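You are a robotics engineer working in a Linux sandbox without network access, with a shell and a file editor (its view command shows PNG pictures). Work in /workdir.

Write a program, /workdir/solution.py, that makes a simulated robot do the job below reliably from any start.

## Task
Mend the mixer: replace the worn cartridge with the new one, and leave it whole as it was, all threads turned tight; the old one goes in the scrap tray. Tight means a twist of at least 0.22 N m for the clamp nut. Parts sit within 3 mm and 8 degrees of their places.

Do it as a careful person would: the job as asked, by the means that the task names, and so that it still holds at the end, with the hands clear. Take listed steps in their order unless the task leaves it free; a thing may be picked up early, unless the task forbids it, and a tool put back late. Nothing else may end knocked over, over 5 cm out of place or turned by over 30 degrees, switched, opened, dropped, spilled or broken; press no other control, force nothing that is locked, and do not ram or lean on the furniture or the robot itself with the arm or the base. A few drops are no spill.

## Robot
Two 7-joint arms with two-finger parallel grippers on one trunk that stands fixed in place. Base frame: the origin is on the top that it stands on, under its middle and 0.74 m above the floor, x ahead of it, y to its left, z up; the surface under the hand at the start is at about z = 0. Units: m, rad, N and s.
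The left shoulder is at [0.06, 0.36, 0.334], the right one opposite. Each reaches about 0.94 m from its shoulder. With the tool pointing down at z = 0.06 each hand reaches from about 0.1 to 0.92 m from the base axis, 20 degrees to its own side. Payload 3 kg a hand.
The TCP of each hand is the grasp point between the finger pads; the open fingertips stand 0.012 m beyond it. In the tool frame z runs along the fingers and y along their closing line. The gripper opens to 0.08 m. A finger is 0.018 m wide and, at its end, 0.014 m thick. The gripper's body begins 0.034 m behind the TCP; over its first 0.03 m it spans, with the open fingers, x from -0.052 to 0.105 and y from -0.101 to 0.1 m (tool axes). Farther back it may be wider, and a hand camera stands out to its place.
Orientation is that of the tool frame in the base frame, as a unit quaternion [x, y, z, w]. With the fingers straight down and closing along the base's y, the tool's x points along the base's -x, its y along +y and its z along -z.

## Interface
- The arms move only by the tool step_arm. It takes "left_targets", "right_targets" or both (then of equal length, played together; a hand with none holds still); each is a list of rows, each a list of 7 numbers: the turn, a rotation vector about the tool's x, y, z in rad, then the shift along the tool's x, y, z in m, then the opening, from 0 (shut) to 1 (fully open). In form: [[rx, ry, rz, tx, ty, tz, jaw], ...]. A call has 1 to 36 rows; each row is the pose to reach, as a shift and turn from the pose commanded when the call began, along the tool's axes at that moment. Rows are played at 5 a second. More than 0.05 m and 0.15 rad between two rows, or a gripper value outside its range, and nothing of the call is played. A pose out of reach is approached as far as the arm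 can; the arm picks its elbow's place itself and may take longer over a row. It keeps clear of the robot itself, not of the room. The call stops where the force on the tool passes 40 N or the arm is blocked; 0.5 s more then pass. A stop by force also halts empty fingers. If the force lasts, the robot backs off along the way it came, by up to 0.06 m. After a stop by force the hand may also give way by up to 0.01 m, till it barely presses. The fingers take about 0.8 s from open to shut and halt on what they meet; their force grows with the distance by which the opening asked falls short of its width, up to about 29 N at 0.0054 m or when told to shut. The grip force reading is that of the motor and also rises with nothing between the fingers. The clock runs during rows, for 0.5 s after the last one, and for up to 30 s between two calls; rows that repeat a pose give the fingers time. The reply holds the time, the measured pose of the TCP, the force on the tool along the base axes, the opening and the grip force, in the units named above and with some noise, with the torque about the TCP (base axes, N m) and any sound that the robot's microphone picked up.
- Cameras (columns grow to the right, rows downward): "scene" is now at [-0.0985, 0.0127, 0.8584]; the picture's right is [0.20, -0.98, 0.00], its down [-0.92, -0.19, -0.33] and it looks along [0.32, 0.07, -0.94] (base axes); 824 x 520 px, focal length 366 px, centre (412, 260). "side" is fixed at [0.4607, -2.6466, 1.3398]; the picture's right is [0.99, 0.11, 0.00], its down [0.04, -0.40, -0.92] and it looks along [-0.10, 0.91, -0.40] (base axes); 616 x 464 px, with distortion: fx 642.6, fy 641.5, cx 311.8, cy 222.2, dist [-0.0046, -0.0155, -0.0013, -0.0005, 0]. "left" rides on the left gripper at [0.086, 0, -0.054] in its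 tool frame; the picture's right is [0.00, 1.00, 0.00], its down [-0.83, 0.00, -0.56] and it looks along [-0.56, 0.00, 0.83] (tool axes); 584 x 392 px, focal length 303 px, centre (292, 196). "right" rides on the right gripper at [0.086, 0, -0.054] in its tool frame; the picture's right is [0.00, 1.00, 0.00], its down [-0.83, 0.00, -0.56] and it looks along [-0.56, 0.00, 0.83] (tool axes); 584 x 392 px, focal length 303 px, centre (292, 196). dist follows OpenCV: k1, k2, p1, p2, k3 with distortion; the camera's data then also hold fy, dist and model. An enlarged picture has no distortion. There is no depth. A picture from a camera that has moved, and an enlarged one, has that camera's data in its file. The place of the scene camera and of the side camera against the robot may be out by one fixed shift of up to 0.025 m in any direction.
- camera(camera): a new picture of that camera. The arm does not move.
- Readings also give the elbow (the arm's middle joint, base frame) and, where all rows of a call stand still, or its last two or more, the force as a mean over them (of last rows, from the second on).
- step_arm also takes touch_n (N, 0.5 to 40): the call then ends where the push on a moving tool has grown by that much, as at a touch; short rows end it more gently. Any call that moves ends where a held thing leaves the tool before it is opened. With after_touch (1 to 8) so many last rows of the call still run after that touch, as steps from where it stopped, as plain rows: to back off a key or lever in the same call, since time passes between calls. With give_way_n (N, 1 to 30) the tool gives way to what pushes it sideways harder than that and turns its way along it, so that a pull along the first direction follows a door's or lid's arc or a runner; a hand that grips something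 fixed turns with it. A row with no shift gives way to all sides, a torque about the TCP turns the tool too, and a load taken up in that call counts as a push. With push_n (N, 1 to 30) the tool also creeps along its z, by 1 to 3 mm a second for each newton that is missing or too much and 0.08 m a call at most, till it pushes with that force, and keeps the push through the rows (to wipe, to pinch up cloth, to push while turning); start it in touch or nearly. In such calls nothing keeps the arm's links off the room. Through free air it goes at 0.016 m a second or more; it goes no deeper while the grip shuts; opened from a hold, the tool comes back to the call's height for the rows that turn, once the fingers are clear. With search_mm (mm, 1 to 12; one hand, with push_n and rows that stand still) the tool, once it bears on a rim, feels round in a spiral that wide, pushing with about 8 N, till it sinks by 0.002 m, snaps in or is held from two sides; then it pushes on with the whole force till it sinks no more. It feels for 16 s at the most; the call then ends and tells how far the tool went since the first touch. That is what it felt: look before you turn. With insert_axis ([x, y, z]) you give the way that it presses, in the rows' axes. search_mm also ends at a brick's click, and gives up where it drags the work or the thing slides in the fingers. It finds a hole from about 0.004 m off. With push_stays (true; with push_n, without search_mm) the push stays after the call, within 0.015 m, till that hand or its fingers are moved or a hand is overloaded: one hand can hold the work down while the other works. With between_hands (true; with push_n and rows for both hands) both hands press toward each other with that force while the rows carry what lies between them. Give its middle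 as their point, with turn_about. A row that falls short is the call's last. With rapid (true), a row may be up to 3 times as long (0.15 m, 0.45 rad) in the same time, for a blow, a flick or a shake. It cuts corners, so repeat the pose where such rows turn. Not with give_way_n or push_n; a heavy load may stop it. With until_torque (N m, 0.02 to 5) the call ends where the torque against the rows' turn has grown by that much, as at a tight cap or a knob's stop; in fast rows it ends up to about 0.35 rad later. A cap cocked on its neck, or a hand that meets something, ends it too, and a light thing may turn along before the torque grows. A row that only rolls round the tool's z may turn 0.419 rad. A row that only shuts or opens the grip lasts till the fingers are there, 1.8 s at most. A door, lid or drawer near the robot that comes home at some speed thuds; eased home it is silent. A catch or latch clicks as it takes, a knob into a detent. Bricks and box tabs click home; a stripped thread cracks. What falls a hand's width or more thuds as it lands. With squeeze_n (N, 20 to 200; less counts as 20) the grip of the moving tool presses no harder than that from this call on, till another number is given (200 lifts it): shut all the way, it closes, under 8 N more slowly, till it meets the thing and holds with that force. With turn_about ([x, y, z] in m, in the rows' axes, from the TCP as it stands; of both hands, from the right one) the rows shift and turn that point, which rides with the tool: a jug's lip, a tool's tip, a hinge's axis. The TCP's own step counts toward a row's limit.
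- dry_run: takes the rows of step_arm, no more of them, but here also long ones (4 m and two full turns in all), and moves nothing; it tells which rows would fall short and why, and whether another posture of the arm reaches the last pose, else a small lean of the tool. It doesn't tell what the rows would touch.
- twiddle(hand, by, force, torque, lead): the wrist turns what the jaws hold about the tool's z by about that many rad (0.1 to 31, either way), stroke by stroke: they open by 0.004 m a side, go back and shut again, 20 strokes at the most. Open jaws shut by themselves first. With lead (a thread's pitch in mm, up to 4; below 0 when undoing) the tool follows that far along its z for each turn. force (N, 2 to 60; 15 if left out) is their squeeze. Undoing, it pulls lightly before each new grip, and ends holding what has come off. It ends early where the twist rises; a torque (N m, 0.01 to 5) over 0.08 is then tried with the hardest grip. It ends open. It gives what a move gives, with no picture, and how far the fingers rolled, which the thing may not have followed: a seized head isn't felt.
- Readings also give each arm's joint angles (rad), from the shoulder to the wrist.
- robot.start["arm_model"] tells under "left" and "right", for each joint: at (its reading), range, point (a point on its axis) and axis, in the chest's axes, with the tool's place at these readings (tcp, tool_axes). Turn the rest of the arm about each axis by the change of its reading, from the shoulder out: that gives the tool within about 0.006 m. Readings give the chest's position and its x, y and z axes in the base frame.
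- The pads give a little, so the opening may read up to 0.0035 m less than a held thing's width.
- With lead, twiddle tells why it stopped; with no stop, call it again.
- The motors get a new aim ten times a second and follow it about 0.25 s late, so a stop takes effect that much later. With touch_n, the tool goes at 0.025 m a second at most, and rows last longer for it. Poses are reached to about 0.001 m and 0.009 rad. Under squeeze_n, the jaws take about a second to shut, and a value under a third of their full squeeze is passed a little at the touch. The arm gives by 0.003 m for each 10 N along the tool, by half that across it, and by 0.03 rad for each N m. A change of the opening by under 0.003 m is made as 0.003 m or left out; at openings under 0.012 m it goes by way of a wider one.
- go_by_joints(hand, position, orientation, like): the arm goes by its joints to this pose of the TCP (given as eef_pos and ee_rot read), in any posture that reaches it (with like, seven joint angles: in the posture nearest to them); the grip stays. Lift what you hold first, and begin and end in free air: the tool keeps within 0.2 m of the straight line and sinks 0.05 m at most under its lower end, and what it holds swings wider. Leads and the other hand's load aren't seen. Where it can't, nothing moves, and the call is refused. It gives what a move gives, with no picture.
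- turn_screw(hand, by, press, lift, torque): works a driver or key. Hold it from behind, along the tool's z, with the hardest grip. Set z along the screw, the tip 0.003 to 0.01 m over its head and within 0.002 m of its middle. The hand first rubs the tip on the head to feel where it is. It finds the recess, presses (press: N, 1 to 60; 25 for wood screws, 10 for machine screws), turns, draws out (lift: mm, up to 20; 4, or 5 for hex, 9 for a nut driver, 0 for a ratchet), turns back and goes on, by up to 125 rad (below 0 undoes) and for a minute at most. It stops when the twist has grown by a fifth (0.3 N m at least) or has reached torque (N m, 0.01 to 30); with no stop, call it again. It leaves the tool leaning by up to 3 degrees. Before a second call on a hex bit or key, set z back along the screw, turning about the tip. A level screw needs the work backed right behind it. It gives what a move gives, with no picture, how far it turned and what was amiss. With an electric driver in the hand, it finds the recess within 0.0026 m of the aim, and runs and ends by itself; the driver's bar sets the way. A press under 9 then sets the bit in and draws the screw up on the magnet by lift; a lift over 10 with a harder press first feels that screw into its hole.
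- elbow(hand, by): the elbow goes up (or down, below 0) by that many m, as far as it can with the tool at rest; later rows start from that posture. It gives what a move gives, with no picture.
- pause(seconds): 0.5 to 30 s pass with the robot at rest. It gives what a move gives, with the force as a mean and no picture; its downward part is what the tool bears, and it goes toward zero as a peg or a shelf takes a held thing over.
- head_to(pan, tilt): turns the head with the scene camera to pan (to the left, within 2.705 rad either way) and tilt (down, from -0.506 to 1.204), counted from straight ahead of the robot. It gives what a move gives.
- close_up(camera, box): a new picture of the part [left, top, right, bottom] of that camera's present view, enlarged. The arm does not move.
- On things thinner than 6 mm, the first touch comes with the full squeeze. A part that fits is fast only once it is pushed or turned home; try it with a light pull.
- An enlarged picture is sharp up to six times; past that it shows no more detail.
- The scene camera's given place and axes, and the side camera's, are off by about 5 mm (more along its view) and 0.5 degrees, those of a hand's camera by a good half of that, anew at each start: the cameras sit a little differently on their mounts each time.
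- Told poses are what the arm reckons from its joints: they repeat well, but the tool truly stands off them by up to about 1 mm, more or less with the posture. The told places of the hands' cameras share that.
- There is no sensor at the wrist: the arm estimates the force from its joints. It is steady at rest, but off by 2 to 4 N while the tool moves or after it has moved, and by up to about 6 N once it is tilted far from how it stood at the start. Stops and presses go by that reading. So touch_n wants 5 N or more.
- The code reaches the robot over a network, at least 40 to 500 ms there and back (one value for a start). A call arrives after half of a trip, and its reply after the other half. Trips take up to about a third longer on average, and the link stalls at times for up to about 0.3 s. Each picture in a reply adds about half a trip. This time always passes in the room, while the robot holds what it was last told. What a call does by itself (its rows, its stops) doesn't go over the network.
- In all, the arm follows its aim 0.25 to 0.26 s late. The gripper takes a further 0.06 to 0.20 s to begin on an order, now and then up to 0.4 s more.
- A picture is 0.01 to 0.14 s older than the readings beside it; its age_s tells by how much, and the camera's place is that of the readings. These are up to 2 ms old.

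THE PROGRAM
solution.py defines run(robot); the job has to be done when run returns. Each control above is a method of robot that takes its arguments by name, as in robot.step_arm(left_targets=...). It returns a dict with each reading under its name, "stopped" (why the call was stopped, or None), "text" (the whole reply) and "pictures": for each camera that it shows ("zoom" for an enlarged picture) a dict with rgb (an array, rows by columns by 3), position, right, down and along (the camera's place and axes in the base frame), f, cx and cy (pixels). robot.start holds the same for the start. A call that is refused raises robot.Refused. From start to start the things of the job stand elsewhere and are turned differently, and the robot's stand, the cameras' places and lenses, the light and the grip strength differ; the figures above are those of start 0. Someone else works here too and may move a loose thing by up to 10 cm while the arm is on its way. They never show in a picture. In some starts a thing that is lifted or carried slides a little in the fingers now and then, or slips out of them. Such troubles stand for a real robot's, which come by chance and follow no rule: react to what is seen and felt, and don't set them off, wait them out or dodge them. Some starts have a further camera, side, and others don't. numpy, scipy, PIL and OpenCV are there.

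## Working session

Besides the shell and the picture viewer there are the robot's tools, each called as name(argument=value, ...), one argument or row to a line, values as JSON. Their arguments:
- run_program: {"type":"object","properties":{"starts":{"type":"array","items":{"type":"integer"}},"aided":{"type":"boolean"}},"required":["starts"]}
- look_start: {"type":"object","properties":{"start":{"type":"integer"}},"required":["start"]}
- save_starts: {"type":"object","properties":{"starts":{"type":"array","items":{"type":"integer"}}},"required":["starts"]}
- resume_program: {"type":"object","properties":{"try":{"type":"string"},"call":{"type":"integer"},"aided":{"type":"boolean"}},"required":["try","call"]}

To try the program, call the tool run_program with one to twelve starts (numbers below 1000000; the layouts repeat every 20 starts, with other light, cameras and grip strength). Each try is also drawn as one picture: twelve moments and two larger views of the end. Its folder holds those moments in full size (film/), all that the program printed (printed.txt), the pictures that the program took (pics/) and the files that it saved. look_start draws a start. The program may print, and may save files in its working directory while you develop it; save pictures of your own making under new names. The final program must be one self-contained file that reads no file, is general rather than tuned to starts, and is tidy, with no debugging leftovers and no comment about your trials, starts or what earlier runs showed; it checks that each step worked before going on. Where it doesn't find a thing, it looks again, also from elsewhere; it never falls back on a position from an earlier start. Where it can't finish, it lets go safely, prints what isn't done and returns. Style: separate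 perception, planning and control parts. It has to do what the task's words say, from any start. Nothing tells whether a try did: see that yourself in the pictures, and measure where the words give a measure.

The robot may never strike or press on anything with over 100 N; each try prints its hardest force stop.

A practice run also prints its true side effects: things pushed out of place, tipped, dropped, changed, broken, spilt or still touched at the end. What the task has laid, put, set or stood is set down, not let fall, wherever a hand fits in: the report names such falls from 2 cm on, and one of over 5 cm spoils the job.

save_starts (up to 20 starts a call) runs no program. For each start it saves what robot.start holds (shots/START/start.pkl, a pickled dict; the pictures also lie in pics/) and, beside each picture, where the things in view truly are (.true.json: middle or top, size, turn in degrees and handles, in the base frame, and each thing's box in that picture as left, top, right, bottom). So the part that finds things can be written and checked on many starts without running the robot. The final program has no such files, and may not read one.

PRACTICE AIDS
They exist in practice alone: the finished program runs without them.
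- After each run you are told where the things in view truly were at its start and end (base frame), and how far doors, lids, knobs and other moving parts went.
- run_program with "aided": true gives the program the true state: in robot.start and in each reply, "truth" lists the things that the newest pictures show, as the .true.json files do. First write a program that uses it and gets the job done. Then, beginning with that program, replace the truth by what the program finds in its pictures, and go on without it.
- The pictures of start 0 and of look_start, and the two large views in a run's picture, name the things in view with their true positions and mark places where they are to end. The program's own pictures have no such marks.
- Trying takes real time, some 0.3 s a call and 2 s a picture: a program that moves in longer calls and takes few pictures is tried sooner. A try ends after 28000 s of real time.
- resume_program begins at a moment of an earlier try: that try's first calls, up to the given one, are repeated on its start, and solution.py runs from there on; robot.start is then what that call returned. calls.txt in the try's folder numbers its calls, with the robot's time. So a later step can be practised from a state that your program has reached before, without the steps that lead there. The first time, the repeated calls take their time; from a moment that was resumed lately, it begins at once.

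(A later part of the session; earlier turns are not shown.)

```bash
cd /workdir && cat src/10_head.py src/20_geometry.py src/25_things.py
```

```text
"""Replace the worn cartridge of a basin mixer with the new one.

The mixer is taken apart from the top (lever, cover sleeve, clamp nut, pressure
ring), the worn cartridge goes into the scrap tray, and the mixer is built up
again round the new cartridge in the order of its leaflet.

Lengths are in metres and angles in radians, in the robot's base frame.
"""
import heapq
import re
from contextlib import suppress
from dataclasses import dataclass, field, replace
from functools import cached_property, lru_cache, partial
from itertools import islice

import cv2
import numpy as np
from scipy import ndimage
from scipy.optimize import least_squares
from scipy.spatial import ConvexHull
from scipy.spatial.transform import Rotation


class Trouble(Exception):
    """A step did not work."""


class Stopped(Trouble):
    """An arm met something, or fell short of where it was to go."""


class Unreachable(Trouble):
    """No arm has a way to any of the poses that would do."""


class Slipped(Trouble):
    """The part has left the fingers."""


# What a step is tried again after: its own troubles, and pictures that a fit can make nothing of
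SETBACKS = (Trouble, ValueError, IndexError, cv2.error)
# =============================================================================
# Geometry: poses and the shapes of the things
# =============================================================================

UP = np.array([0.0, 0.0, 1.0])


def wrap(angle):
    return (angle + np.pi) % (2 * np.pi) - np.pi


def unit(angle):
    """Level unit vectors with these bearings."""
    return np.stack([np.cos(angle), np.sin(angle), np.zeros_like(angle)], -1)


def bearing(vector):
    return float(np.arctan2(vector[1], vector[0]))


def turn(vector):
    return Rotation.from_rotvec(vector).as_matrix()


def turn_between(axes, other):
    """The rotation vector that takes the one set of axes to the other."""
    return Rotation.from_matrix(other @ axes.T).as_rotvec()


@dataclass(frozen=True)
class Pose:
    origin: np.ndarray
    axes: np.ndarray

    @staticmethod
    def level(origin, heading=0.0):
        return Pose(np.array(origin, float), turn(heading * UP))

    @property
    def heading(self):
        return bearing(self.axes[:, 0])

    @property
    def tilt(self):
        return float(np.arccos(np.clip(self.axes[2, 2], -1, 1)))

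    def __matmul__(self, other):
        return Pose(self.outer(other.origin), self.axes @ other.axes)

    def inverse(self):
        return Pose(-self.origin @ self.axes, self.axes.T)

    def outer(self, points):
        return self.origin + np.asarray(points) @ self.axes.T

    def inner(self, points):
        return (np.asarray(points) - self.origin) @ self.axes

    def shifted(self, offset):
        return Pose(self.origin + offset, self.axes)

    def turned(self, vector, about=None):
        about = self.origin if about is None else about
        rotation = turn(vector)
        return Pose(about + rotation @ (self.origin - about), rotation @ self.axes)


def crossing(starts, rays, low, high):
    """Where rays enter and leave a box, as shares of their length."""
    rays = np.where(np.abs(rays) < 1e-9, 1e-9, rays)
    first, second = (low - starts) / rays, (high - starts) / rays
    return (np.maximum(np.minimum(first, second).max(-1), 0.0),
            np.minimum(np.maximum(first, second).min(-1), 1.0))


def outside(beyond):
    """The signed distance to a box or a post, from how far points lie beyond each of its faces."""
    return np.linalg.norm(np.maximum(beyond, 0), axis=-1) + np.minimum(beyond.max(-1), 0)


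def spread(low, high, spacing):
    """Evenly spaced values in the middles of the pieces between low and high."""
    count = max(1, int(np.linalg.norm(np.subtract(high, low)) / spacing))
    return low + np.multiply.outer((np.arange(count) + 0.5) / count, np.subtract(high, low))


def lattice(*axes):
    return np.stack(np.meshgrid(*axes, indexing="ij"), -1).reshape(-1, len(axes)).astype(float)


class Block:
    """A box, leaning about y if asked."""

    def __init__(self, low, high, lean=0.0):
        low, high = np.array(low, float), np.array(high, float)
        self.pose, self.half = Pose((low + high) / 2, turn([0, lean, 0])), (high - low) / 2

    def edges(self, spacing):
        """Points on the edges and the edges' directions, one pair of arrays for each axis."""
        for along in np.flatnonzero(self.half > 0):
            points = lattice(*[spread(-half, half, spacing) if axis == along
                               else np.unique([-half, half])
                               for axis, half in enumerate(self.half)])
            yield self.pose.outer(points), np.tile(self.pose.axes[:, along], (len(points), 1))

    def faces(self, spacing):
        """Points on the faces and the faces' normals."""
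        for across in range(3):
            for sign in (1, -1):
                points = lattice(*[[sign * half] if axis == across else spread(-half, half, spacing)
                                   for axis, half in enumerate(self.half)])
                yield (self.pose.outer(points),
                       np.tile(sign * self.pose.axes[:, across], (len(points), 1)))

    def hides(self, points, eye):
        local, core = self.pose.inner(points), np.maximum(self.half - 0.0002, 0)
        enter, leave = crossing(local, self.pose.inner(eye) - local, -core, core)
        return enter < leave

    def distance(self, points):
        return outside(np.abs(self.pose.inner(points)) - self.half)


def stacked(pairs):
    return [np.vstack(column) for column in zip(*pairs)]


class Shape:
    """A body of revolution round z, with blocks on it and round marks on its level faces.

    profile: (radius, height) corners, anticlockwise. marks: (x, y, z, radius).
    tints: (height, colour) pairs, lowest first: the colour up to that height.
    """
    GRAIN = 0.0002

    def __init__(self, profile=(), blocks=(), marks=(), tints=((1.0, "chrome"),), spacing=0.002):
        self.profile = np.array(profile, float).reshape(-1, 2)
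        self.sides = list(zip(self.profile, np.roll(self.profile, -1, 0)))
        self.blocks, self.tints, self.spacing = blocks, tints, spacing
        lines = [line for block in blocks for line in block.edges(spacing)]
        for *middle, radius in [(0, 0, z, r) for r, z in self.profile if r > 0] + list(marks):
            angles = spread(0.0, 2 * np.pi, min(spacing / radius, 0.6))
            lines.append((middle + radius * unit(angles), unit(angles + np.pi / 2)))
        self.points, self.tangents = stacked(lines)
        self.low, self.high = self.points.min(0), self.points.max(0)
        self.middle = (self.low + self.high) / 2

    @cached_property
    def section(self):
        """The profile as a raster, and the (radius, height) of its first cell."""
        corner = np.array([0.0, self.profile[:, 1].min()]) - 2 * self.GRAIN
        cells = np.round((self.profile - corner) / self.GRAIN).astype(np.int32)
        cells[self.profile[:, 0] == 0, 0] = -1
        filled = cv2.fillPoly(np.zeros(cells.max(0)[::-1] + 3, np.uint8), [cells], 1)
        return cv2.erode(filled, np.ones((5, 5), np.uint8)).astype(bool), corner

    @cached_property
    def skin(self):
        """Points on the surface, their normals and their colours."""
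        spacing = 2 * self.spacing
        faces = [face for block in self.blocks for face in block.faces(spacing)]
        for start, end in self.sides:
            length = np.linalg.norm(end - start)
            if length >= 0.003 and max(start[0], end[0]) > 0:
                inward, up = (end - start) / length
                for radius, height in spread(start, end, spacing):
                    out = unit(spread(0.0, 2 * np.pi, spacing / radius))
                    faces.append((radius * out + height * UP, up * out - inward * UP))
        points, normals = stacked(faces)
        tops, colours = zip(*self.tints)
        return points, normals, np.array(colours)[np.searchsorted(tops, points[:, 2])]

    def contours(self, eye):
        """The lines along which the round sides turn away from the eye."""
        for (r0, z0), (r1, z1) in self.sides:
            if z1 - z0 < 0.004 or r0 == 0:
                continue
            cosine = (r0 + (r1 - r0) / (z1 - z0) * (eye[2] - z0)) / (np.hypot(*eye[:2]) + 1e-6)
            for sign in (1, -1) if abs(cosine) < 1 else ():
                out = unit(bearing(eye) + sign * np.arccos(cosine))
                start, end = r0 * out + z0 * UP, r1 * out + z1 * UP
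                points = spread(start, end, self.spacing)
                yield points, np.tile((end - start) / np.linalg.norm(end - start), (len(points), 1))

    def outline(self, eye):
        """Points on the edges that show from the eye, and the edges' directions there."""
        points, tangents = stacked([(self.points, self.tangents), *self.contours(eye)])
        shown = ~self.hides(points, eye)
        return points[shown], tangents[shown]

    def hides(self, points, eye):
        """Which of these points the shape hides from the eye, all in its own frame."""
        hidden = np.zeros(len(points), bool)
        for block in self.blocks:
            hidden |= block.hides(points, eye)
        if self.sides:
            (_, foot), (radius, top) = self.profile.min(0), self.profile.max(0)
            enter, leave = crossing(points, eye - points, np.array([-radius, -radius, foot]),
                                    np.array([radius, radius, top]))
            met = np.flatnonzero(enter < leave)
            shares = enter[met, None] + (leave - enter)[met, None] * np.linspace(0, 1, 28) ** 1.5
            steps = points[met, None] + shares[..., None] * (eye - points[met])[:, None]
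            section, corner = self.section
            column = np.rint((np.hypot(steps[..., 0], steps[..., 1]) - corner[0]) / self.GRAIN)
            row = np.rint((steps[..., 2] - corner[1]) / self.GRAIN)
            hidden[met] |= section[row.astype(int),
                                   np.minimum(column.astype(int), section.shape[1] - 1)].any(1)
        return hidden

    def distance(self, points):
        """How far the points are from the shape, with its hollows taken as filled."""
        gaps = [block.distance(points) for block in self.blocks]
        radii = np.hypot(points[:, 0], points[:, 1])
        gaps += [outside(np.stack([radii - max(r0, r1),
                                   np.abs(points[:, 2] - (z0 + z1) / 2) - (z1 - z0) / 2], -1))
                 for (r0, z0), (r1, z1) in self.sides if z1 > z0]
        return np.min(gaps, 0)


def distance_from(things, points):
    """How far each point is from the nearest of these (shape, pose) pairs."""
    return np.min([shape.distance(pose.inner(points)) for shape, pose in things], 0)
@dataclass(frozen=True)
class Part:
    """A part of the mixer. Heights count from its foot; its x points along its handle or tab."""
    title: str
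    shape: Shape
    seat: float            # height of its foot in the whole mixer
    entry: float           # height of its foot where it meets what it is fitted over
    grip: float            # where the TCP holds it along its axis, with the palm clear of the stem
    waists: tuple          # and where from other directions
    width: float           # how wide it is there
    leeway: float = 0.009  # how far it may slide down the pads and still be fitted
    topple: float = 0.7    # the tilt from which it surely drops back on its foot
    keyed: bool = False    # its x must point along the spout

    @property
    def radius(self):
        return self.shape.profile[:, 0].max()

    @property
    def height(self):
        return self.shape.high[2]

    def lowest(self, pose):
        return pose.outer(self.shape.points)[:, 2].min()


def cartridge(side, shoulder, stem):
    return Shape([(0, 0), (0.016, 0), (0.0175, 0.0016), (0.0175, 0.0319), (0.012, 0.0319),
                  (0.012, 0.0523), (0.0108, 0.054), (0, 0.054)], [STEM, TAB],
                 tints=((0.031, side), (0.032, shoulder), (0.0545, "grey"), (1.0, stem)), spacing=0.0015)


STEM = Block((-0.0045, -0.0045, 0.054), (0.0045, 0.0045, 0.0705))
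TAB = Block((0.0165, -0.0026, 0.0265), (0.0207, 0.0026, 0.0315))
HANDLE = Block((0.018, -0.0093, 0.0205), (0.0825, 0.0093, 0.0262), lean=-0.133)
PARTS = {
    "lever": Part("lever", Shape(
        [(0, 0), (0.0234, 0), (0.0234, 0.0232), (0.0198, 0.027), (0, 0.027)], [HANDLE],
        [(0.008, side * 0.005, 0.0271, 0.0024) for side in (1, -1)]),
        0.123, 0.140, 0.016, (0.012, 0.006), 0.048, keyed=True),
    "sleeve": Part("cover sleeve", Shape(
        [(0.0254, 0), (0.027, 0), (0.027, 0.03), (0.025, 0.032), (0.014, 0.032), (0.014, 0.029),
         (0.0254, 0.029)]), 0.088, 0.116, 0.0195, (0.016, 0.008), 0.054, leeway=0.003),
    "nut": Part("clamp nut", Shape(
        [(0.0213, 0), (0.0238, 0), (0.0238, 0.0218), (0.013, 0.022), (0.013, 0.019),
         (0.0213, 0.019)], tints=((1.0, "brass"),)), 0.092, 0.111, 0.0145, (0.011, 0.005), 0.048),
    "ring": Part("pressure ring", Shape(
        [(0.0129, 0), (0.0185, 0), (0.0185, 0.01), (0.0129, 0.01)], tints=((1.0, "black"),),
        spacing=0.0015), 0.100, 0.123, 0.0145, (0.005, 0.008), 0.037),
    "old": Part("worn cartridge", cartridge("furred", "brass", "brass"),
                0.068, 0.100, 0.049, (0.046, 0.05), 0.024, topple=0.3),
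    "new": Part("new cartridge", cartridge("blue", "blue", "grey"),
                0.068, 0.100, 0.049, (0.046, 0.05), 0.024, topple=0.3, keyed=True),
}

STEM_ALONE, TAB_ALONE = (Shape(blocks=[block], spacing=0.0008) for block in (STEM, TAB))
STACK = ("ring", "nut", "sleeve", "lever")   # what sits over the cartridge, lowest first

PLATE_TOP, TRAY_FLOOR, TRAY_RIM = 0.010, 0.004, 0.028
SCREWS = [(x, y, 0.0112, 0.0045) for x in (-0.038, 0.05) for y in (-0.058, 0.058)]
PLATE_FACE = Block((-0.0502, -0.0702, 0.0085), (0.0625, 0.0702, 0.0085))
SPOUT = Block((0.02, -0.0154, 0.0546), (0.0972, 0.0154, 0.0652), lean=-0.149)
PLATE = Shape(blocks=[PLATE_FACE], marks=SCREWS, tints=((1.0, "pale"),), spacing=0.003)
BODY = Shape([(0, 0.01), (0.0267, 0.01), (0.0267, 0.088), (0.0208, 0.088), (0.0208, 0.1),
              (0.0178, 0.1), (0.0178, 0.068), (0, 0.068)], [SPOUT],
             tints=((0.0885, "chrome"), (1.0, "brass")))
WHOLE_MIXER = Shape(
    [(0, 0.01), (0.0267, 0.01), (0.027, 0.118), (0.0235, 0.12), (0.0235, 0.1468), (0.0198, 0.15),
     (0, 0.15)],
    [PLATE_FACE, SPOUT, Block((0.018, -0.0098, 0.144), (0.0825, 0.0098, 0.1492), lean=-0.133)],
    SCREWS, tints=((0.009, "pale"), (1.0, "chrome")), spacing=0.004)
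TRAY = Shape(blocks=[Block((-0.055, -0.05, 0), (0.055, 0.05, TRAY_FLOOR))]
             + [Block((x, -0.05, 0), (x + 0.003, 0.05, TRAY_RIM)) for x in (-0.055, 0.052)]
             + [Block((-0.055, y, 0), (0.055, y + 0.003, TRAY_RIM)) for y in (-0.05, 0.047)],
             tints=((1.0, "red"),), spacing=0.006)
LEAFLET = Shape(blocks=[Block((-0.08, -0.21, 0.133), (0.22, 0.21, 0.134), lean=-1.083)],
                tints=((1.0, "pale"),), spacing=0.012)

# What stands in the hands' way, where that is more than what the pictures show of it
PLATE_BULK = Shape(blocks=[Block((-0.051, -0.071, 0), (0.063, 0.071, PLATE_TOP))], spacing=0.05)
LEAFLET_BULK = Shape(blocks=[Block((-0.058, -0.22, 0.089), (0.247, 0.22, 0.15), lean=-1.083),
                             Block((0.14, -0.22, 0), (0.2, 0.22, 0.24)),
                             Block((0, -0.22, 0), (0.2, 0.22, 0.01))], spacing=0.05)
STRANGER = Shape([(0, 0), (0.035, 0), (0.035, 0.072), (0, 0.072)], spacing=0.02)
MAST = Shape([(0, 0), (0.05, 0), (0.05, 0.9), (0, 0.9)], spacing=0.02)
ARM_COLUMN = Shape([(0, 0), (0.095, 0), (0.095, 0.22), (0.13, 0.22), (0.13, 0.45), (0, 0.45)],
                   [Block((-0.16, -0.095, 0), (0, 0.095, 0.06))], spacing=0.02)
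SHOULDERS = {"left": np.array([0.06, 0.36, 0.0]), "right": np.array([0.06, -0.36, 0.0])}
TRUNK = [(MAST, Pose.level([0, 0, 0]))] + [(ARM_COLUMN, Pose.level(at)) for at in SHOULDERS.values()]


# The hand, in the tool frame
HAND_CAMERA = np.array([0.086, 0.0, -0.054])
HAND = Shape(blocks=[Block((-0.022, -0.104, -0.06), (0.022, 0.104, -0.034)),
                     Block((-0.032, -0.104, -0.12), (0.032, 0.104, -0.06)),
                     Block((0.02, -0.015, -0.075), (0.106, 0.015, -0.034)),
                     Block((-0.055, -0.03, -0.11), (-0.03, 0.03, -0.045))], spacing=0.013)
WRIST = Shape(blocks=[Block((-0.05, -0.06, -0.27), (0.05, 0.06, -0.12))], spacing=0.03)

# The forearm, from the wrist's hinge: x toward the elbow, y along the hinge
HINGE_BACK, HINGE_OFFSET = 0.207, 0.088
FOREARM = Shape(blocks=[Block((-0.065, -0.14, -0.065), (0.12, 0.14, 0.065)),
                        Block((0.12, -0.11, -0.075), (0.3, 0.11, 0.075))], spacing=0.018)


@lru_cache(maxsize=64)
def fingers(opening):
    """The two fingers in the tool frame."""
    gap, blocks = opening / 2, []
    for inner, outer, half, top, tip in ((0.0, 0.015, 0.0095, -0.012, 0.012),
                                         (0.005, 0.028, 0.011, -0.034, -0.012)):
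        blocks += [Block((-half, gap + inner, top), (half, gap + outer, tip)),
                   Block((-half, -gap - outer, top), (half, -gap - inner, tip))]
    return Shape(blocks=blocks, spacing=0.006)


@dataclass
class World:
    """What is known about the bench."""
    mixer: Pose = None                             # on its axis at bench level, x along the spout
    tray: Pose = None
    leaflet: Pose = None                           # middle of its foot edge, x pointing into it
    fitted: list = field(default_factory=list)     # parts on their seats, lowest first
    loose: dict = field(default_factory=dict)      # the poses of the other parts, where known
    strangers: list = field(default_factory=list)  # places found taken by something not yet named
    bench: np.ndarray = None                       # map of where parts can lie
    bare: np.ndarray = None                        # map of the distance from what is not bare bench

    @property
    def summit(self):
        """The height of the mixer as it stands."""
        return max([BODY.high[2]] + [PARTS[name].seat + PARTS[name].height for name in self.fitted])

    @property
    def solids(self):
        """The (shape, pose) pairs of the large things, within which no part can lie."""
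        return TRUNK + ([] if self.leaflet is None else [(LEAFLET_BULK, self.leaflet)])

    def seat(self, name):
        return self.mixer.shifted(PARTS[name].seat * UP)

    def things(self, fixtures, but):
        poses = {**{name: self.seat(name) for name in self.fitted}, **self.loose}
        things = {**{name: (PARTS[name].shape, pose) for name, pose in poses.items()}, **fixtures}
        return [thing for name, thing in things.items() if name not in but and thing[1] is not None]

    def sights(self, *but):
        """The (shape, pose) pairs that show in pictures."""
        fixtures = {"plate": (PLATE, self.mixer), "body": (BODY, self.mixer),
                    "tray": (TRAY, self.tray), "leaflet": (LEAFLET, self.leaflet)}
        return self.things(fixtures, but)

    def obstacles(self, *but):
        """The (shape, pose) pairs that a hand has to keep clear of."""
        fixtures = {"plate": (PLATE_BULK, self.mixer), "body": (BODY, self.mixer),
                    "tray": (TRAY, self.tray)}
        return (self.things(fixtures, but) + self.solids
                + [(STRANGER, Pose.level(place)) for place in self.strangers])

    def is_aloft(self, point):
        """Whether a point of a part is up on the mixer, be it on the lever's handle."""
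        return point[2] > 0.06 and np.linalg.norm((point - self.mixer.origin)[:2]) < 0.05

    def floor(self, point):
        """The height of what lies under this point."""
        for shape, pose, height in ((PLATE_BULK, self.mixer, PLATE_TOP), (TRAY, self.tray, TRAY_FLOOR)):
            if pose is not None:
                local = pose.inner(point)[:2]
                if (local > shape.low[:2]).all() and (local < shape.high[:2]).all():
                    return height
        return 0.0
```

```bash
cd /workdir && cat src/30_view.py src/35_search.py src/38_find.py
```

```text
# =============================================================================
# Perception: pictures, and fitting a shape's edges to them
# =============================================================================

def sample(image, pixels):
    """The image's values at these pixels; zero outside it."""
    flat = np.asarray(pixels, np.float32).reshape(-1, 2)
    padded = np.pad(flat, ((0, -len(flat) % 512 or 512), (0, 0))).reshape(-1, 512, 2)
    values = cv2.remap(image, padded, None, cv2.INTER_LINEAR, borderMode=cv2.BORDER_CONSTANT)
    return values.reshape(-1, *image.shape[2:])[:len(flat)].reshape(*pixels.shape[:-1],
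                                                                    *image.shape[2:])


def ramp(values, none, full):
    return np.clip((values - none) / (full - none), 0, 1)


class View:
    """A picture and its pinhole camera. mount: how the camera truly sits against its told pose."""

    def __init__(self, picture, mount=None):
        self.rgb = np.ascontiguousarray(picture["rgb"], np.uint8)
        axes = Rotation.from_matrix(np.transpose([picture[k] for k in ("right", "down", "along")]))
        self.told = Pose(np.array(picture["position"], float), axes.as_matrix())
        self.camera = self.told if mount is None else self.told @ mount
        self.focal = picture["f"]
        self.centre = np.array([picture["cx"], picture["cy"]]) - 0.5
        self.size = np.array(self.rgb.shape[1::-1])
        self.smeared = {}

    def project(self, points):
        local = self.camera.inner(points)
        return self.centre + self.focal * local[..., :2] / np.maximum(local[..., 2:], 1e-3)

    def frames(self, pixels, margin=2):
        return ((pixels >= margin) & (pixels < self.size - 1 - margin)).all(-1)

    def scale(self, point):
        """Pixels to the metre at this point."""
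        return self.focal / max(self.camera.inner(point)[2], 0.01)

    @cached_property
    def edges(self):
        """For each pixel the strength of its edge, as a vector at twice the normal's angle."""
        lab = cv2.cvtColor(self.rgb.astype(np.float32) / 255, cv2.COLOR_RGB2Lab)
        lab = cv2.GaussianBlur(lab, (0, 0), 0.9)
        across, down = (cv2.Scharr(lab, cv2.CV_32F, *d) / 32 for d in ((1, 0), (0, 1)))
        tensor = np.dstack([(across ** 2 - down ** 2).sum(2), 2 * (across * down).sum(2)])
        return tensor / (np.linalg.norm(tensor, axis=2, keepdims=True) ** 0.5 + 1e-6)

    @cached_property
    def faint(self):
        """The edge strength that counts half, going by the picture's grain."""
        return 0.5 + 2.5 * float(np.percentile(np.linalg.norm(self.edges, axis=2), 30))

    def soft_edges(self, blur):
        """The edges' directions, smeared over so many pixels, with lengths up to one."""
        blur = round(max(blur, 0.5), 1)
        if blur not in self.smeared:
            strength = np.linalg.norm(self.edges, axis=2, keepdims=True)
            soft = cv2.GaussianBlur(self.edges * strength / (strength ** 2 + 4 * self.faint ** 2),
                                    (0, 0), blur) * max(1.0, 0.7 * blur)
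            self.smeared[blur] = soft / np.maximum(np.linalg.norm(soft, axis=2, keepdims=True), 1)
        return self.smeared[blur]

    @cached_property
    def colours(self):
        """For each colour, how much each pixel has it. The blue bench top is the standard."""
        logs = np.log(cv2.GaussianBlur(self.rgb.astype(np.float32), (0, 0), 0.8) + 12)
        tones = logs @ np.float32([[1, -0.5, 1 / 3], [0, 1, 1 / 3], [-1, -0.5, 1 / 3]])
        bluish = (tones[..., 0] < -0.06) & (tones[..., 0] > -0.55) & (tones[..., 2] > 3.7)
        bench = np.median(tones[bluish], 0) if bluish.mean() > 0.02 else np.float32([-0.3, 0, 4.6])
        warmth, green, light = np.moveaxis(tones - bench, 2, 0)
        grey = ramp(warmth, 0.1, 0.22) * ramp(warmth, 1.15, 0.85)
        return {"bench": ramp(warmth, -0.45, -0.3) * ramp(warmth, 0.22, 0.1) * ramp(light, -1.4, -1),
                "blue": ramp(warmth, -0.25, -0.45),
                "brass": ramp(warmth, 0.6, 0.95) * ramp(green, -0.2, -0.05),
                "furred": ramp(warmth, 0.15, 0.4) * ramp(green, -0.2, -0.05) * ramp(light, 0.6, 0.2),
                "red": ramp(warmth, 0.6, 0.95) * ramp(green, -0.1, -0.25),
                "black": ramp(light, -0.5, -0.9) * ramp(warmth, -0.15, 0.05) * ramp(warmth, 1, 0.75),
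                "pale": grey * ramp(light, -0.3, 0.1), "grey": grey, "chrome": grey}

    def skin(self, shape, pose, others=()):
        """The shape's surface points that show in the picture, by colour. Chrome counts only
        where it mirrors what is overhead."""
        points, normals, colours = shape.skin
        placed, normals = pose.outer(points), normals @ pose.axes.T
        rays = placed - self.camera.origin
        rays /= np.linalg.norm(rays, axis=1, keepdims=True)
        facing = -(rays * normals).sum(1)
        mirrored = rays[:, 2] + 2 * facing * normals[:, 2]
        shown = np.flatnonzero((facing > 0.25) & ((colours != "chrome") | (mirrored > 0.2))
                               & self.frames(self.project(placed)))
        shown = shown[~self.hidden(placed[shown], [(shape, pose), *others])]
        return {colour: placed[shown[colours[shown] == colour]] for colour in set(colours[shown])}

    def outline(self, shape, pose, others=()):
        """The shape's edge points that show in the picture, in its own frame, with their pixels
        and normals there. others: (shape, pose) pairs that may be in the way. Points that crowd
        together in the picture count as one."""
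        points, tangents = shape.outline(pose.inner(self.camera.origin))
        placed, scale = pose.outer(points), self.scale(pose.origin)
        pixels = self.project(placed)
        runs = self.project(pose.outer(points + 1e-4 * tangents)) - pixels
        lengths = np.linalg.norm(runs, axis=1)
        shown = np.flatnonzero(self.frames(pixels) & (lengths > 2e-5 * scale)
                               & ~self.hidden(placed, others))
        cells = np.floor(pixels[shown] / (0.75 * shape.spacing * scale)) @ [1, 1e4]
        shown = shown[np.sort(np.unique(cells, return_index=True)[1])]
        return points[shown], pixels[shown], runs[shown] @ [[0, 1], [-1, 0]] / lengths[shown, None]

    def hidden(self, points, others):
        hidden = np.zeros(len(points), bool)
        for shape, pose in others:
            hidden |= shape.hides(pose.inner(points), pose.inner(self.camera.origin))
        return hidden

    def match(self, pixels, normals, span):
        """How far along each normal the likeliest edge lies, and how sure that is (0 to 1)."""
        offsets = np.arange(-np.ceil(span) - 1, np.ceil(span) + 1.1, 0.5)
        probes = pixels[:, None] + offsets[:, None] * normals[:, None]
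        along = 0.7 * (normals @ [[0, -1], [1, 0]])[:, None]
        edges = sum(sample(self.edges, probes + k * along) for k in (-2, 0, 2)) / 3
        strength = np.einsum("nsk,nk->ns", edges, doubled(normals))
        square = np.maximum(strength, 0) / (np.linalg.norm(edges, axis=2) + 1e-6)
        before, peak, after = strength[:, :-2], strength[:, 1:-1], strength[:, 2:]
        sure = np.maximum(peak, 0) ** 2
        sure = sure / (sure + self.faint ** 2) * square[:, 1:-1] ** 4
        sure *= (peak >= before) & (peak > after)
        best = (sure * np.exp(-(offsets[1:-1] / span) ** 2)).argmax(1)
        rows = np.arange(len(pixels))
        before, peak, after = before[rows, best], peak[rows, best], after[rows, best]
        between = 0.25 * (after - before) / np.maximum(2 * peak - before - after, 1e-6)
        return offsets[1:-1][best] + np.clip(between, -0.5, 0.5), sure[rows, best]


def doubled(normals):
    return np.stack([normals[:, 0] ** 2 - normals[:, 1] ** 2,
                     2 * normals[:, 0] * normals[:, 1]], 1)


def fit_edges(sightings, doubt, spans=(5, 3, 2, 1.5), others=(), start=None):
    """The numbers that lay shapes on their edges in the pictures.

    sightings: (view, shape, pose_of) triples, pose_of giving the shape's pose for the numbers.
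    doubt: how far each number is expected to be from zero. spans: pixels searched in each round.
    """
    doubt = np.asarray(doubt, float)
    numbers = np.zeros(len(doubt)) if start is None else np.array(start, float)
    for span in spans:
        slopes, misses, weights = [], [], []
        for view, shape, pose_of in sightings:
            points, pixels, normals = view.outline(shape, pose_of(numbers), others)
            if len(points):
                miss, sure = view.match(pixels, normals, span)
                moved = [view.project(pose_of(numbers + 1e-3 * step).outer(points)) - pixels
                         for step in np.diag(doubt)]
                slopes.append(1e3 * np.einsum("knd,nd->nk", moved, normals))
                misses.append(miss)
                weights.append(sure)
        if not slopes:
            break
        slopes, misses, weights = np.vstack(slopes), np.hstack(misses), np.hstack(weights)
        step = np.zeros(len(doubt))
        for _ in range(5):
            trust = 0.2 * weights / (1 + ((misses - slopes @ step) / (0.4 * span)) ** 2) ** 2
            step = np.linalg.solve((slopes.T * trust) @ slopes + np.eye(len(doubt)),
                                   slopes.T @ (trust * misses) - numbers / doubt)
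        numbers = numbers + step * doubt
    return numbers


def edge_support(view, shape, pose, others=()):
    """The share of the shape's edges in view that the picture bears out, and their count."""
    _, pixels, normals = view.outline(shape, pose, others)
    if not len(pixels):
        return 0.0, 0
    slack = max(1.0, 0.0003 * view.scale(pose.origin))
    miss, sure = view.match(pixels, normals, 1.5 * slack)
    return float(np.mean(sure * np.exp(-0.5 * (miss / slack) ** 2))), len(pixels)
def colour_support(view, shape, pose, others=(), offsets=np.zeros((1, 3))):
    """For each offset of the shape, how well the picture has its colours (0 to 1)."""
    patches = view.skin(shape, pose, others)
    shares = [sample(view.colours[colour], view.project(thinned(points, 40) + offsets[:, None]))
              .mean(1) for colour, points in patches.items()]
    weights = [np.sqrt(len(points)) for points in patches.values()]
    return np.average(shares, 0, weights) if shares else np.full(len(offsets), 0.5)


def thinned(rows, most):
    return rows[::max(1, len(rows) // most)]


@dataclass
class Sighting:
    pose: Pose
    edges: float    # how well the picture bears out its edges, 0 to 1
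    colour: float   # and its colours
    shown: float    # the share of its outline that is in the picture and not hidden

    @property
    def merit(self):
        return self.edges * min(1.0, 0.15 + 1.1 * self.colour) * min(1.0, 0.2 + 1.3 * self.shown)


def rate(view, shape, pose, others=()):
    outline = pose.outer(shape.outline(pose.inner(view.camera.origin))[0])
    shown = view.frames(view.project(outline)) & ~view.hidden(outline, others)
    return Sighting(pose, edge_support(view, shape, pose, others)[0],
                    float(colour_support(view, shape, pose, others)[0]),
                    shown.sum() / max(len(shown), 1))


def sweep(view, shape, pose, plane, reach, step, others=()):
    """Slide the shape over a plane (two axes, as columns). Gives the best score and pose."""
    points, _, normals = view.outline(shape, pose, others)
    if len(points) < 12:
        return -1.0, pose
    steps = np.arange(-round(reach / step), round(reach / step) + 1) * step
    offsets = lattice(steps, steps) @ plane.T
    pixels = view.project(pose.outer(thinned(points, 130)) + offsets[:, None])
    edges = sample(view.soft_edges(0.6 * step * view.scale(pose.origin)), pixels)
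    scores = (edges * doubled(thinned(normals, 130))).sum(2).mean(1)
    scores += 0.5 * colour_support(view, shape, pose, others, offsets)
    return scores.max(), pose.shifted(offsets[scores.argmax()])


def settle(view, shape, pose, doubt, frame=np.eye(3), others=(), slack=0.001):
    """Move the shape onto its edges. doubt: of its shift along the frame's axes and its turn
    about them."""
    middle = pose.outer(shape.middle)

    def moved(numbers):
        return pose.turned(frame @ numbers[3:], middle).shifted(frame @ numbers[:3])

    spans = np.geomspace(max(2.5, slack * view.scale(middle)), 1.5, 4)
    return moved(fit_edges([(view, shape, moved)], doubt, spans, others))


def slide(view, shape, pose, way, reach, doubt, frame=np.eye(3), others=()):
    """The sighting of a shape that can hardly have moved but along one line."""
    _, pose = sweep(view, shape, pose, np.column_stack([way, 0 * way]), reach, 0.001, others)
    return rate(view, shape, settle(view, shape, pose, doubt, frame, others), others)


def reconcile(views, shape, pose, doubt, others):
    """The shape's pose as each of several views has it. They agree on its turn, but on its place
    only as well as the arm knows where it held the camera."""
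    middle = pose.outer(shape.middle)

    def moved(index, numbers):
        shift = numbers[:3] + numbers[6:].reshape(-1, 3)[index]
        return pose.turned(numbers[3:6], middle).shifted(shift)

    spans = np.geomspace(max(2.5, 0.003 * views[-1].scale(middle)), 1.5, 6)
    numbers = fit_edges([(view, shape, partial(moved, index)) for index, view in enumerate(views)],
                        [*doubt, *[0.0007, 0.0007, 0.0003] * len(views)], spans, others)
    return [moved(index, numbers) for index in range(len(views))]


def search(view, shape, guesses, reach, doubt, frame=np.eye(3), others=(), step=0.003, swing=0.0):
    """The best sightings of a shape near the guessed poses, best first. It is slid along the
    frame's first two axes by up to reach, and swung a little about the third."""
    plane = frame[:, :2]
    rough = sorted((sweep(view, shape, guess, plane, reach, step, others) for guess in guesses),
                   key=lambda found: -found[0])
    sightings = []
    for _, pose in rough[:6]:
        swung = [pose.turned(angle * frame[:, 2], pose.outer(shape.middle))
                 for angle in np.unique(swing * np.linspace(-1, 1, 5))]
        _, pose = max((sweep(view, shape, start, plane, 1.4 * step, step / 3, others)
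                       for start in swung), key=lambda found: found[0])
        pose = settle(view, shape, pose, doubt, frame, others, step / 3)
        sightings.append(rate(view, shape, pose, others))
    return sorted(sightings, key=lambda sighting: -sighting.merit)


MAP_CELL = 0.004
MAP_X, MAP_Y = np.arange(-0.2, 0.9, MAP_CELL), np.arange(-0.8, 0.8, MAP_CELL)


def top_map(view, image, height=0.0):
    """An image of the view as it lies on a level plane, by x and y."""
    pixels = view.project(lattice(MAP_X, MAP_Y, [height]))
    return sample(np.float32(image), pixels).reshape(len(MAP_X), len(MAP_Y))


def cover(view, things, margin=2):
    """The pixels that these (shape, pose) pairs take up."""
    mask = np.zeros(view.rgb.shape[:2], np.uint8)
    for shape, pose in things:
        clouds = [np.vstack([points for points, _ in block.edges(0.02)]) for block in shape.blocks]
        clouds += [np.vstack([radius * unit(spread(0.0, 2 * np.pi, 0.4)) + height * UP
                              for radius, height in side]) for side in shape.sides]
        for cloud in clouds:
            placed = pose.outer(cloud)
            pixels = view.project(placed[view.camera.inner(placed)[:, 2] > 0.02])
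            if len(pixels) > 2:
                cv2.fillConvexPoly(mask, cv2.convexHull(np.rint(pixels).astype(np.int32)), 1)
    return cv2.dilate(mask, np.ones((2 * margin + 1,) * 2, np.uint8)).astype(bool)


def blobs(view, image, height, radius, count, region=1.0):
    """Places at this height where the image has a patch of about this radius, best first."""
    patches = top_map(view, image, height) * np.float32(region)
    size = radius / MAP_CELL
    score = (cv2.GaussianBlur(patches, (0, 0), 0.6 * size)
             - 0.9 * cv2.GaussianBlur(patches, (0, 0), 1.8 * size))
    rows, columns = np.nonzero((score == ndimage.maximum_filter(score, int(2 * size)))
                               & (score > 0.04))
    order = np.argsort(-score[rows, columns])[:count]
    return [np.array([MAP_X[rows[i]], MAP_Y[columns[i]], 0.0]) for i in order]
# How far a thing's shift and turn may be from a guess: standing level, and lying anyhow
LEVEL = np.array([0.004, 0.004, 0.0004, 0.005, 0.005, 0.15])
ANYHOW = np.array([0.004, 0.004, 0.004, 0.2, 0.2, 0.2])
CLUES = {"lever": "grey", "sleeve": "grey", "nut": "brass", "ring": "black", "old": "brass",
         "new": "blue"}


def headings(count, span=2 * np.pi):
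    return np.arange(count) * span / count


def best_of(sightings, least):
    """The pose of the first sighting, if it has this merit."""
    return sightings[0].pose if sightings and sightings[0].merit >= least else None


def find_mixer(view):
    """The whole mixer anywhere on the bench. Its height is left free, for a camera that is off."""
    guesses = [Pose.level([x, y, 0], heading) for x in (0.15, 0.3, 0.45)
               for y in (-0.3, -0.15, 0.0, 0.15, 0.3) for heading in headings(24)]
    return best_of(search(view, WHOLE_MIXER, guesses, 0.08, LEVEL * [2, 2, 25, 1, 1, 1],
                          step=0.008, swing=0.13), 0.38)


def find_tray(view, others):
    guesses = [Pose.level(spot, heading) for heading in headings(12, np.pi)
               for spot in blobs(view, view.colours["red"], 0.015, 0.05, 2)]
    return best_of(search(view, TRAY, guesses, 0.04, LEVEL, others=others, step=0.005,
                          swing=0.13), 0.25)


def find_leaflet(view, others):
    """The leaflet that leans at the back of the bench and faces the robot."""
    guesses = [Pose.level([x, y, 0], heading) for x in (0.35, 0.55) for y in (-0.2, 0.0, 0.2)
               for heading in np.linspace(-0.6, 0.6, 11)]
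    return best_of(search(view, LEAFLET, guesses, 0.11, LEVEL * [2, 2, 10, 4, 4, 1], others=others,
                          step=0.014, swing=0.06), 0.4)


def attitudes(name):
    """The ways in which a part can come to rest, as (axes, count of headings that differ)."""
    upright, lying, inverted = (turn([0, angle, 0]) for angle in (0, np.pi / 2, np.pi))
    if name == "lever":
        return [(upright, 24), (turn([np.pi, 0, 0]) @ turn([0, 0.06, 0]), 24),
                (turn([0, 0.17, 0]) @ turn([np.pi / 2, 0, 0]), 24),
                (turn([0, 0.17, 0]) @ turn([-np.pi / 2, 0, 0]), 24)]
    if name in ("old", "new"):
        return [(upright, 3), (lying, 24)]
    if name == "ring":
        return [(upright, 1), (lying, 11)]
    return [(upright, 1), (inverted, 1), (lying, 24)]


def resting_poses(name, spot, floor):
    """The poses of a part that rests on this floor with its middle over the spot."""
    part = PARTS[name]
    for axes, count in attitudes(name):
        for heading in headings(count):
            pose = Pose(np.zeros(3), turn(heading * UP) @ axes)
            middle = pose.outer(part.shape.middle)
            yield pose.shifted([spot[0] - middle[0], spot[1] - middle[1], floor - part.lowest(pose)])


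def find_at(view, world, name, spot, others, reach=0.02):
    """Sightings of a part that rests near a spot in whatever way."""
    floors = {world.floor(spot + 0.02 * unit(angle)) for angle in headings(6)}
    guesses = [pose for floor in floors for pose in resting_poses(name, spot, floor)]
    return search(view, PARTS[name].shape, guesses, reach, LEVEL * [1, 1, 2, 6, 6, 1],
                  others=others, swing=0.13)


def find_on_mixer(view, world, name, others):
    """Sightings of a part that is on its seat, or caught, perched or hanging above it."""
    part, plugs_in = PARTS[name], name not in STACK
    heights = np.arange(part.seat, max(part.entry, world.summit) + 0.003, 0.004)
    angles = headings(24 if name == "lever" else 3 if plugs_in else 1)
    guesses = [world.mixer.shifted(height * UP).turned(angle * UP)
               for height in heights for angle in angles]
    if name != "lever":
        guesses += [guess.turned(tilt * unit(angle))
                    for guess in guesses[::len(angles)][-4 if plugs_in else 1:]
                    for tilt in (0.15, 0.35, 0.55, 0.75) for angle in headings(12)]
    return search(view, part.shape, guesses, 0.0075, ANYHOW * 0.5, others=others, step=0.0025,
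                  swing=0.13)


def find_leaning(view, world, name, spot, others):
    """Sightings of a part near a spot that is propped up on something."""
    part, guesses = PARTS[name], []
    for resting in list(resting_poses(name, spot, 0.0))[::2 if name == "lever" else 1]:
        for tilt in (0.3, 0.6) if name == "ring" else (0.35,):
            for angle in headings(8 if resting.tilt < 0.1 or resting.tilt > 3.1 else 4):
                pose = resting.turned(tilt * unit(resting.heading + angle),
                                      resting.outer(part.shape.middle))
                guesses.append(pose.shifted((world.floor(spot) / 2 - part.lowest(pose)) * UP))
    return search(view, part.shape, guesses, 0.016, ANYHOW, others=others, step=0.004, swing=0.13)


def find_anywhere(view, world, name, others):
    """The best sighting of a part on the mixer, and at each place on the bench that has its colour
    and is not accounted for."""
    backdrops = (TRAY,) if CLUES[name] == "grey" else (TRAY, PLATE)
    known = [thing for thing in others + world.solids if thing[0] not in backdrops]
    clue = view.colours[CLUES[name]] * ~cover(view, known)
    spots = blobs(view, clue, 0.015, PARTS[name].radius, 6, world.bench)
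    found = [find_at(view, world, name, spot, others, 0.04 if name == "lever" else 0.025)
             for spot in spots] + [find_on_mixer(view, world, name, others)]
    return sorted((sightings[0] for sightings in found), key=lambda sighting: -sighting.merit)


def turn_to_tab(views, poses, others):
    """The turn of the new cartridge's poses in these views that brings x to its tab, and by how
    many edge points that quarter leads. The square stem tells the heading but for quarter turns."""
    def evidence(detail, angle):
        turned = [pose.turned(angle * pose.axes[:, 2]) for pose in poses]
        found = [edge_support(view, detail, pose, [*others, (PARTS["new"].shape, pose)])
                 for view, pose in zip(views, turned)]
        return sum((support - 0.25) * count for support, count in found)

    angles = max(headings(30, np.pi / 2), key=partial(evidence, STEM_ALONE)) + headings(4)
    scores = np.array([max(evidence(TAB_ALONE, angle + slack) for slack in (-0.05, 0.0, 0.05))
                       for angle in angles])
    return angles[scores.argmax()], np.diff(np.sort(scores))[-1]
```

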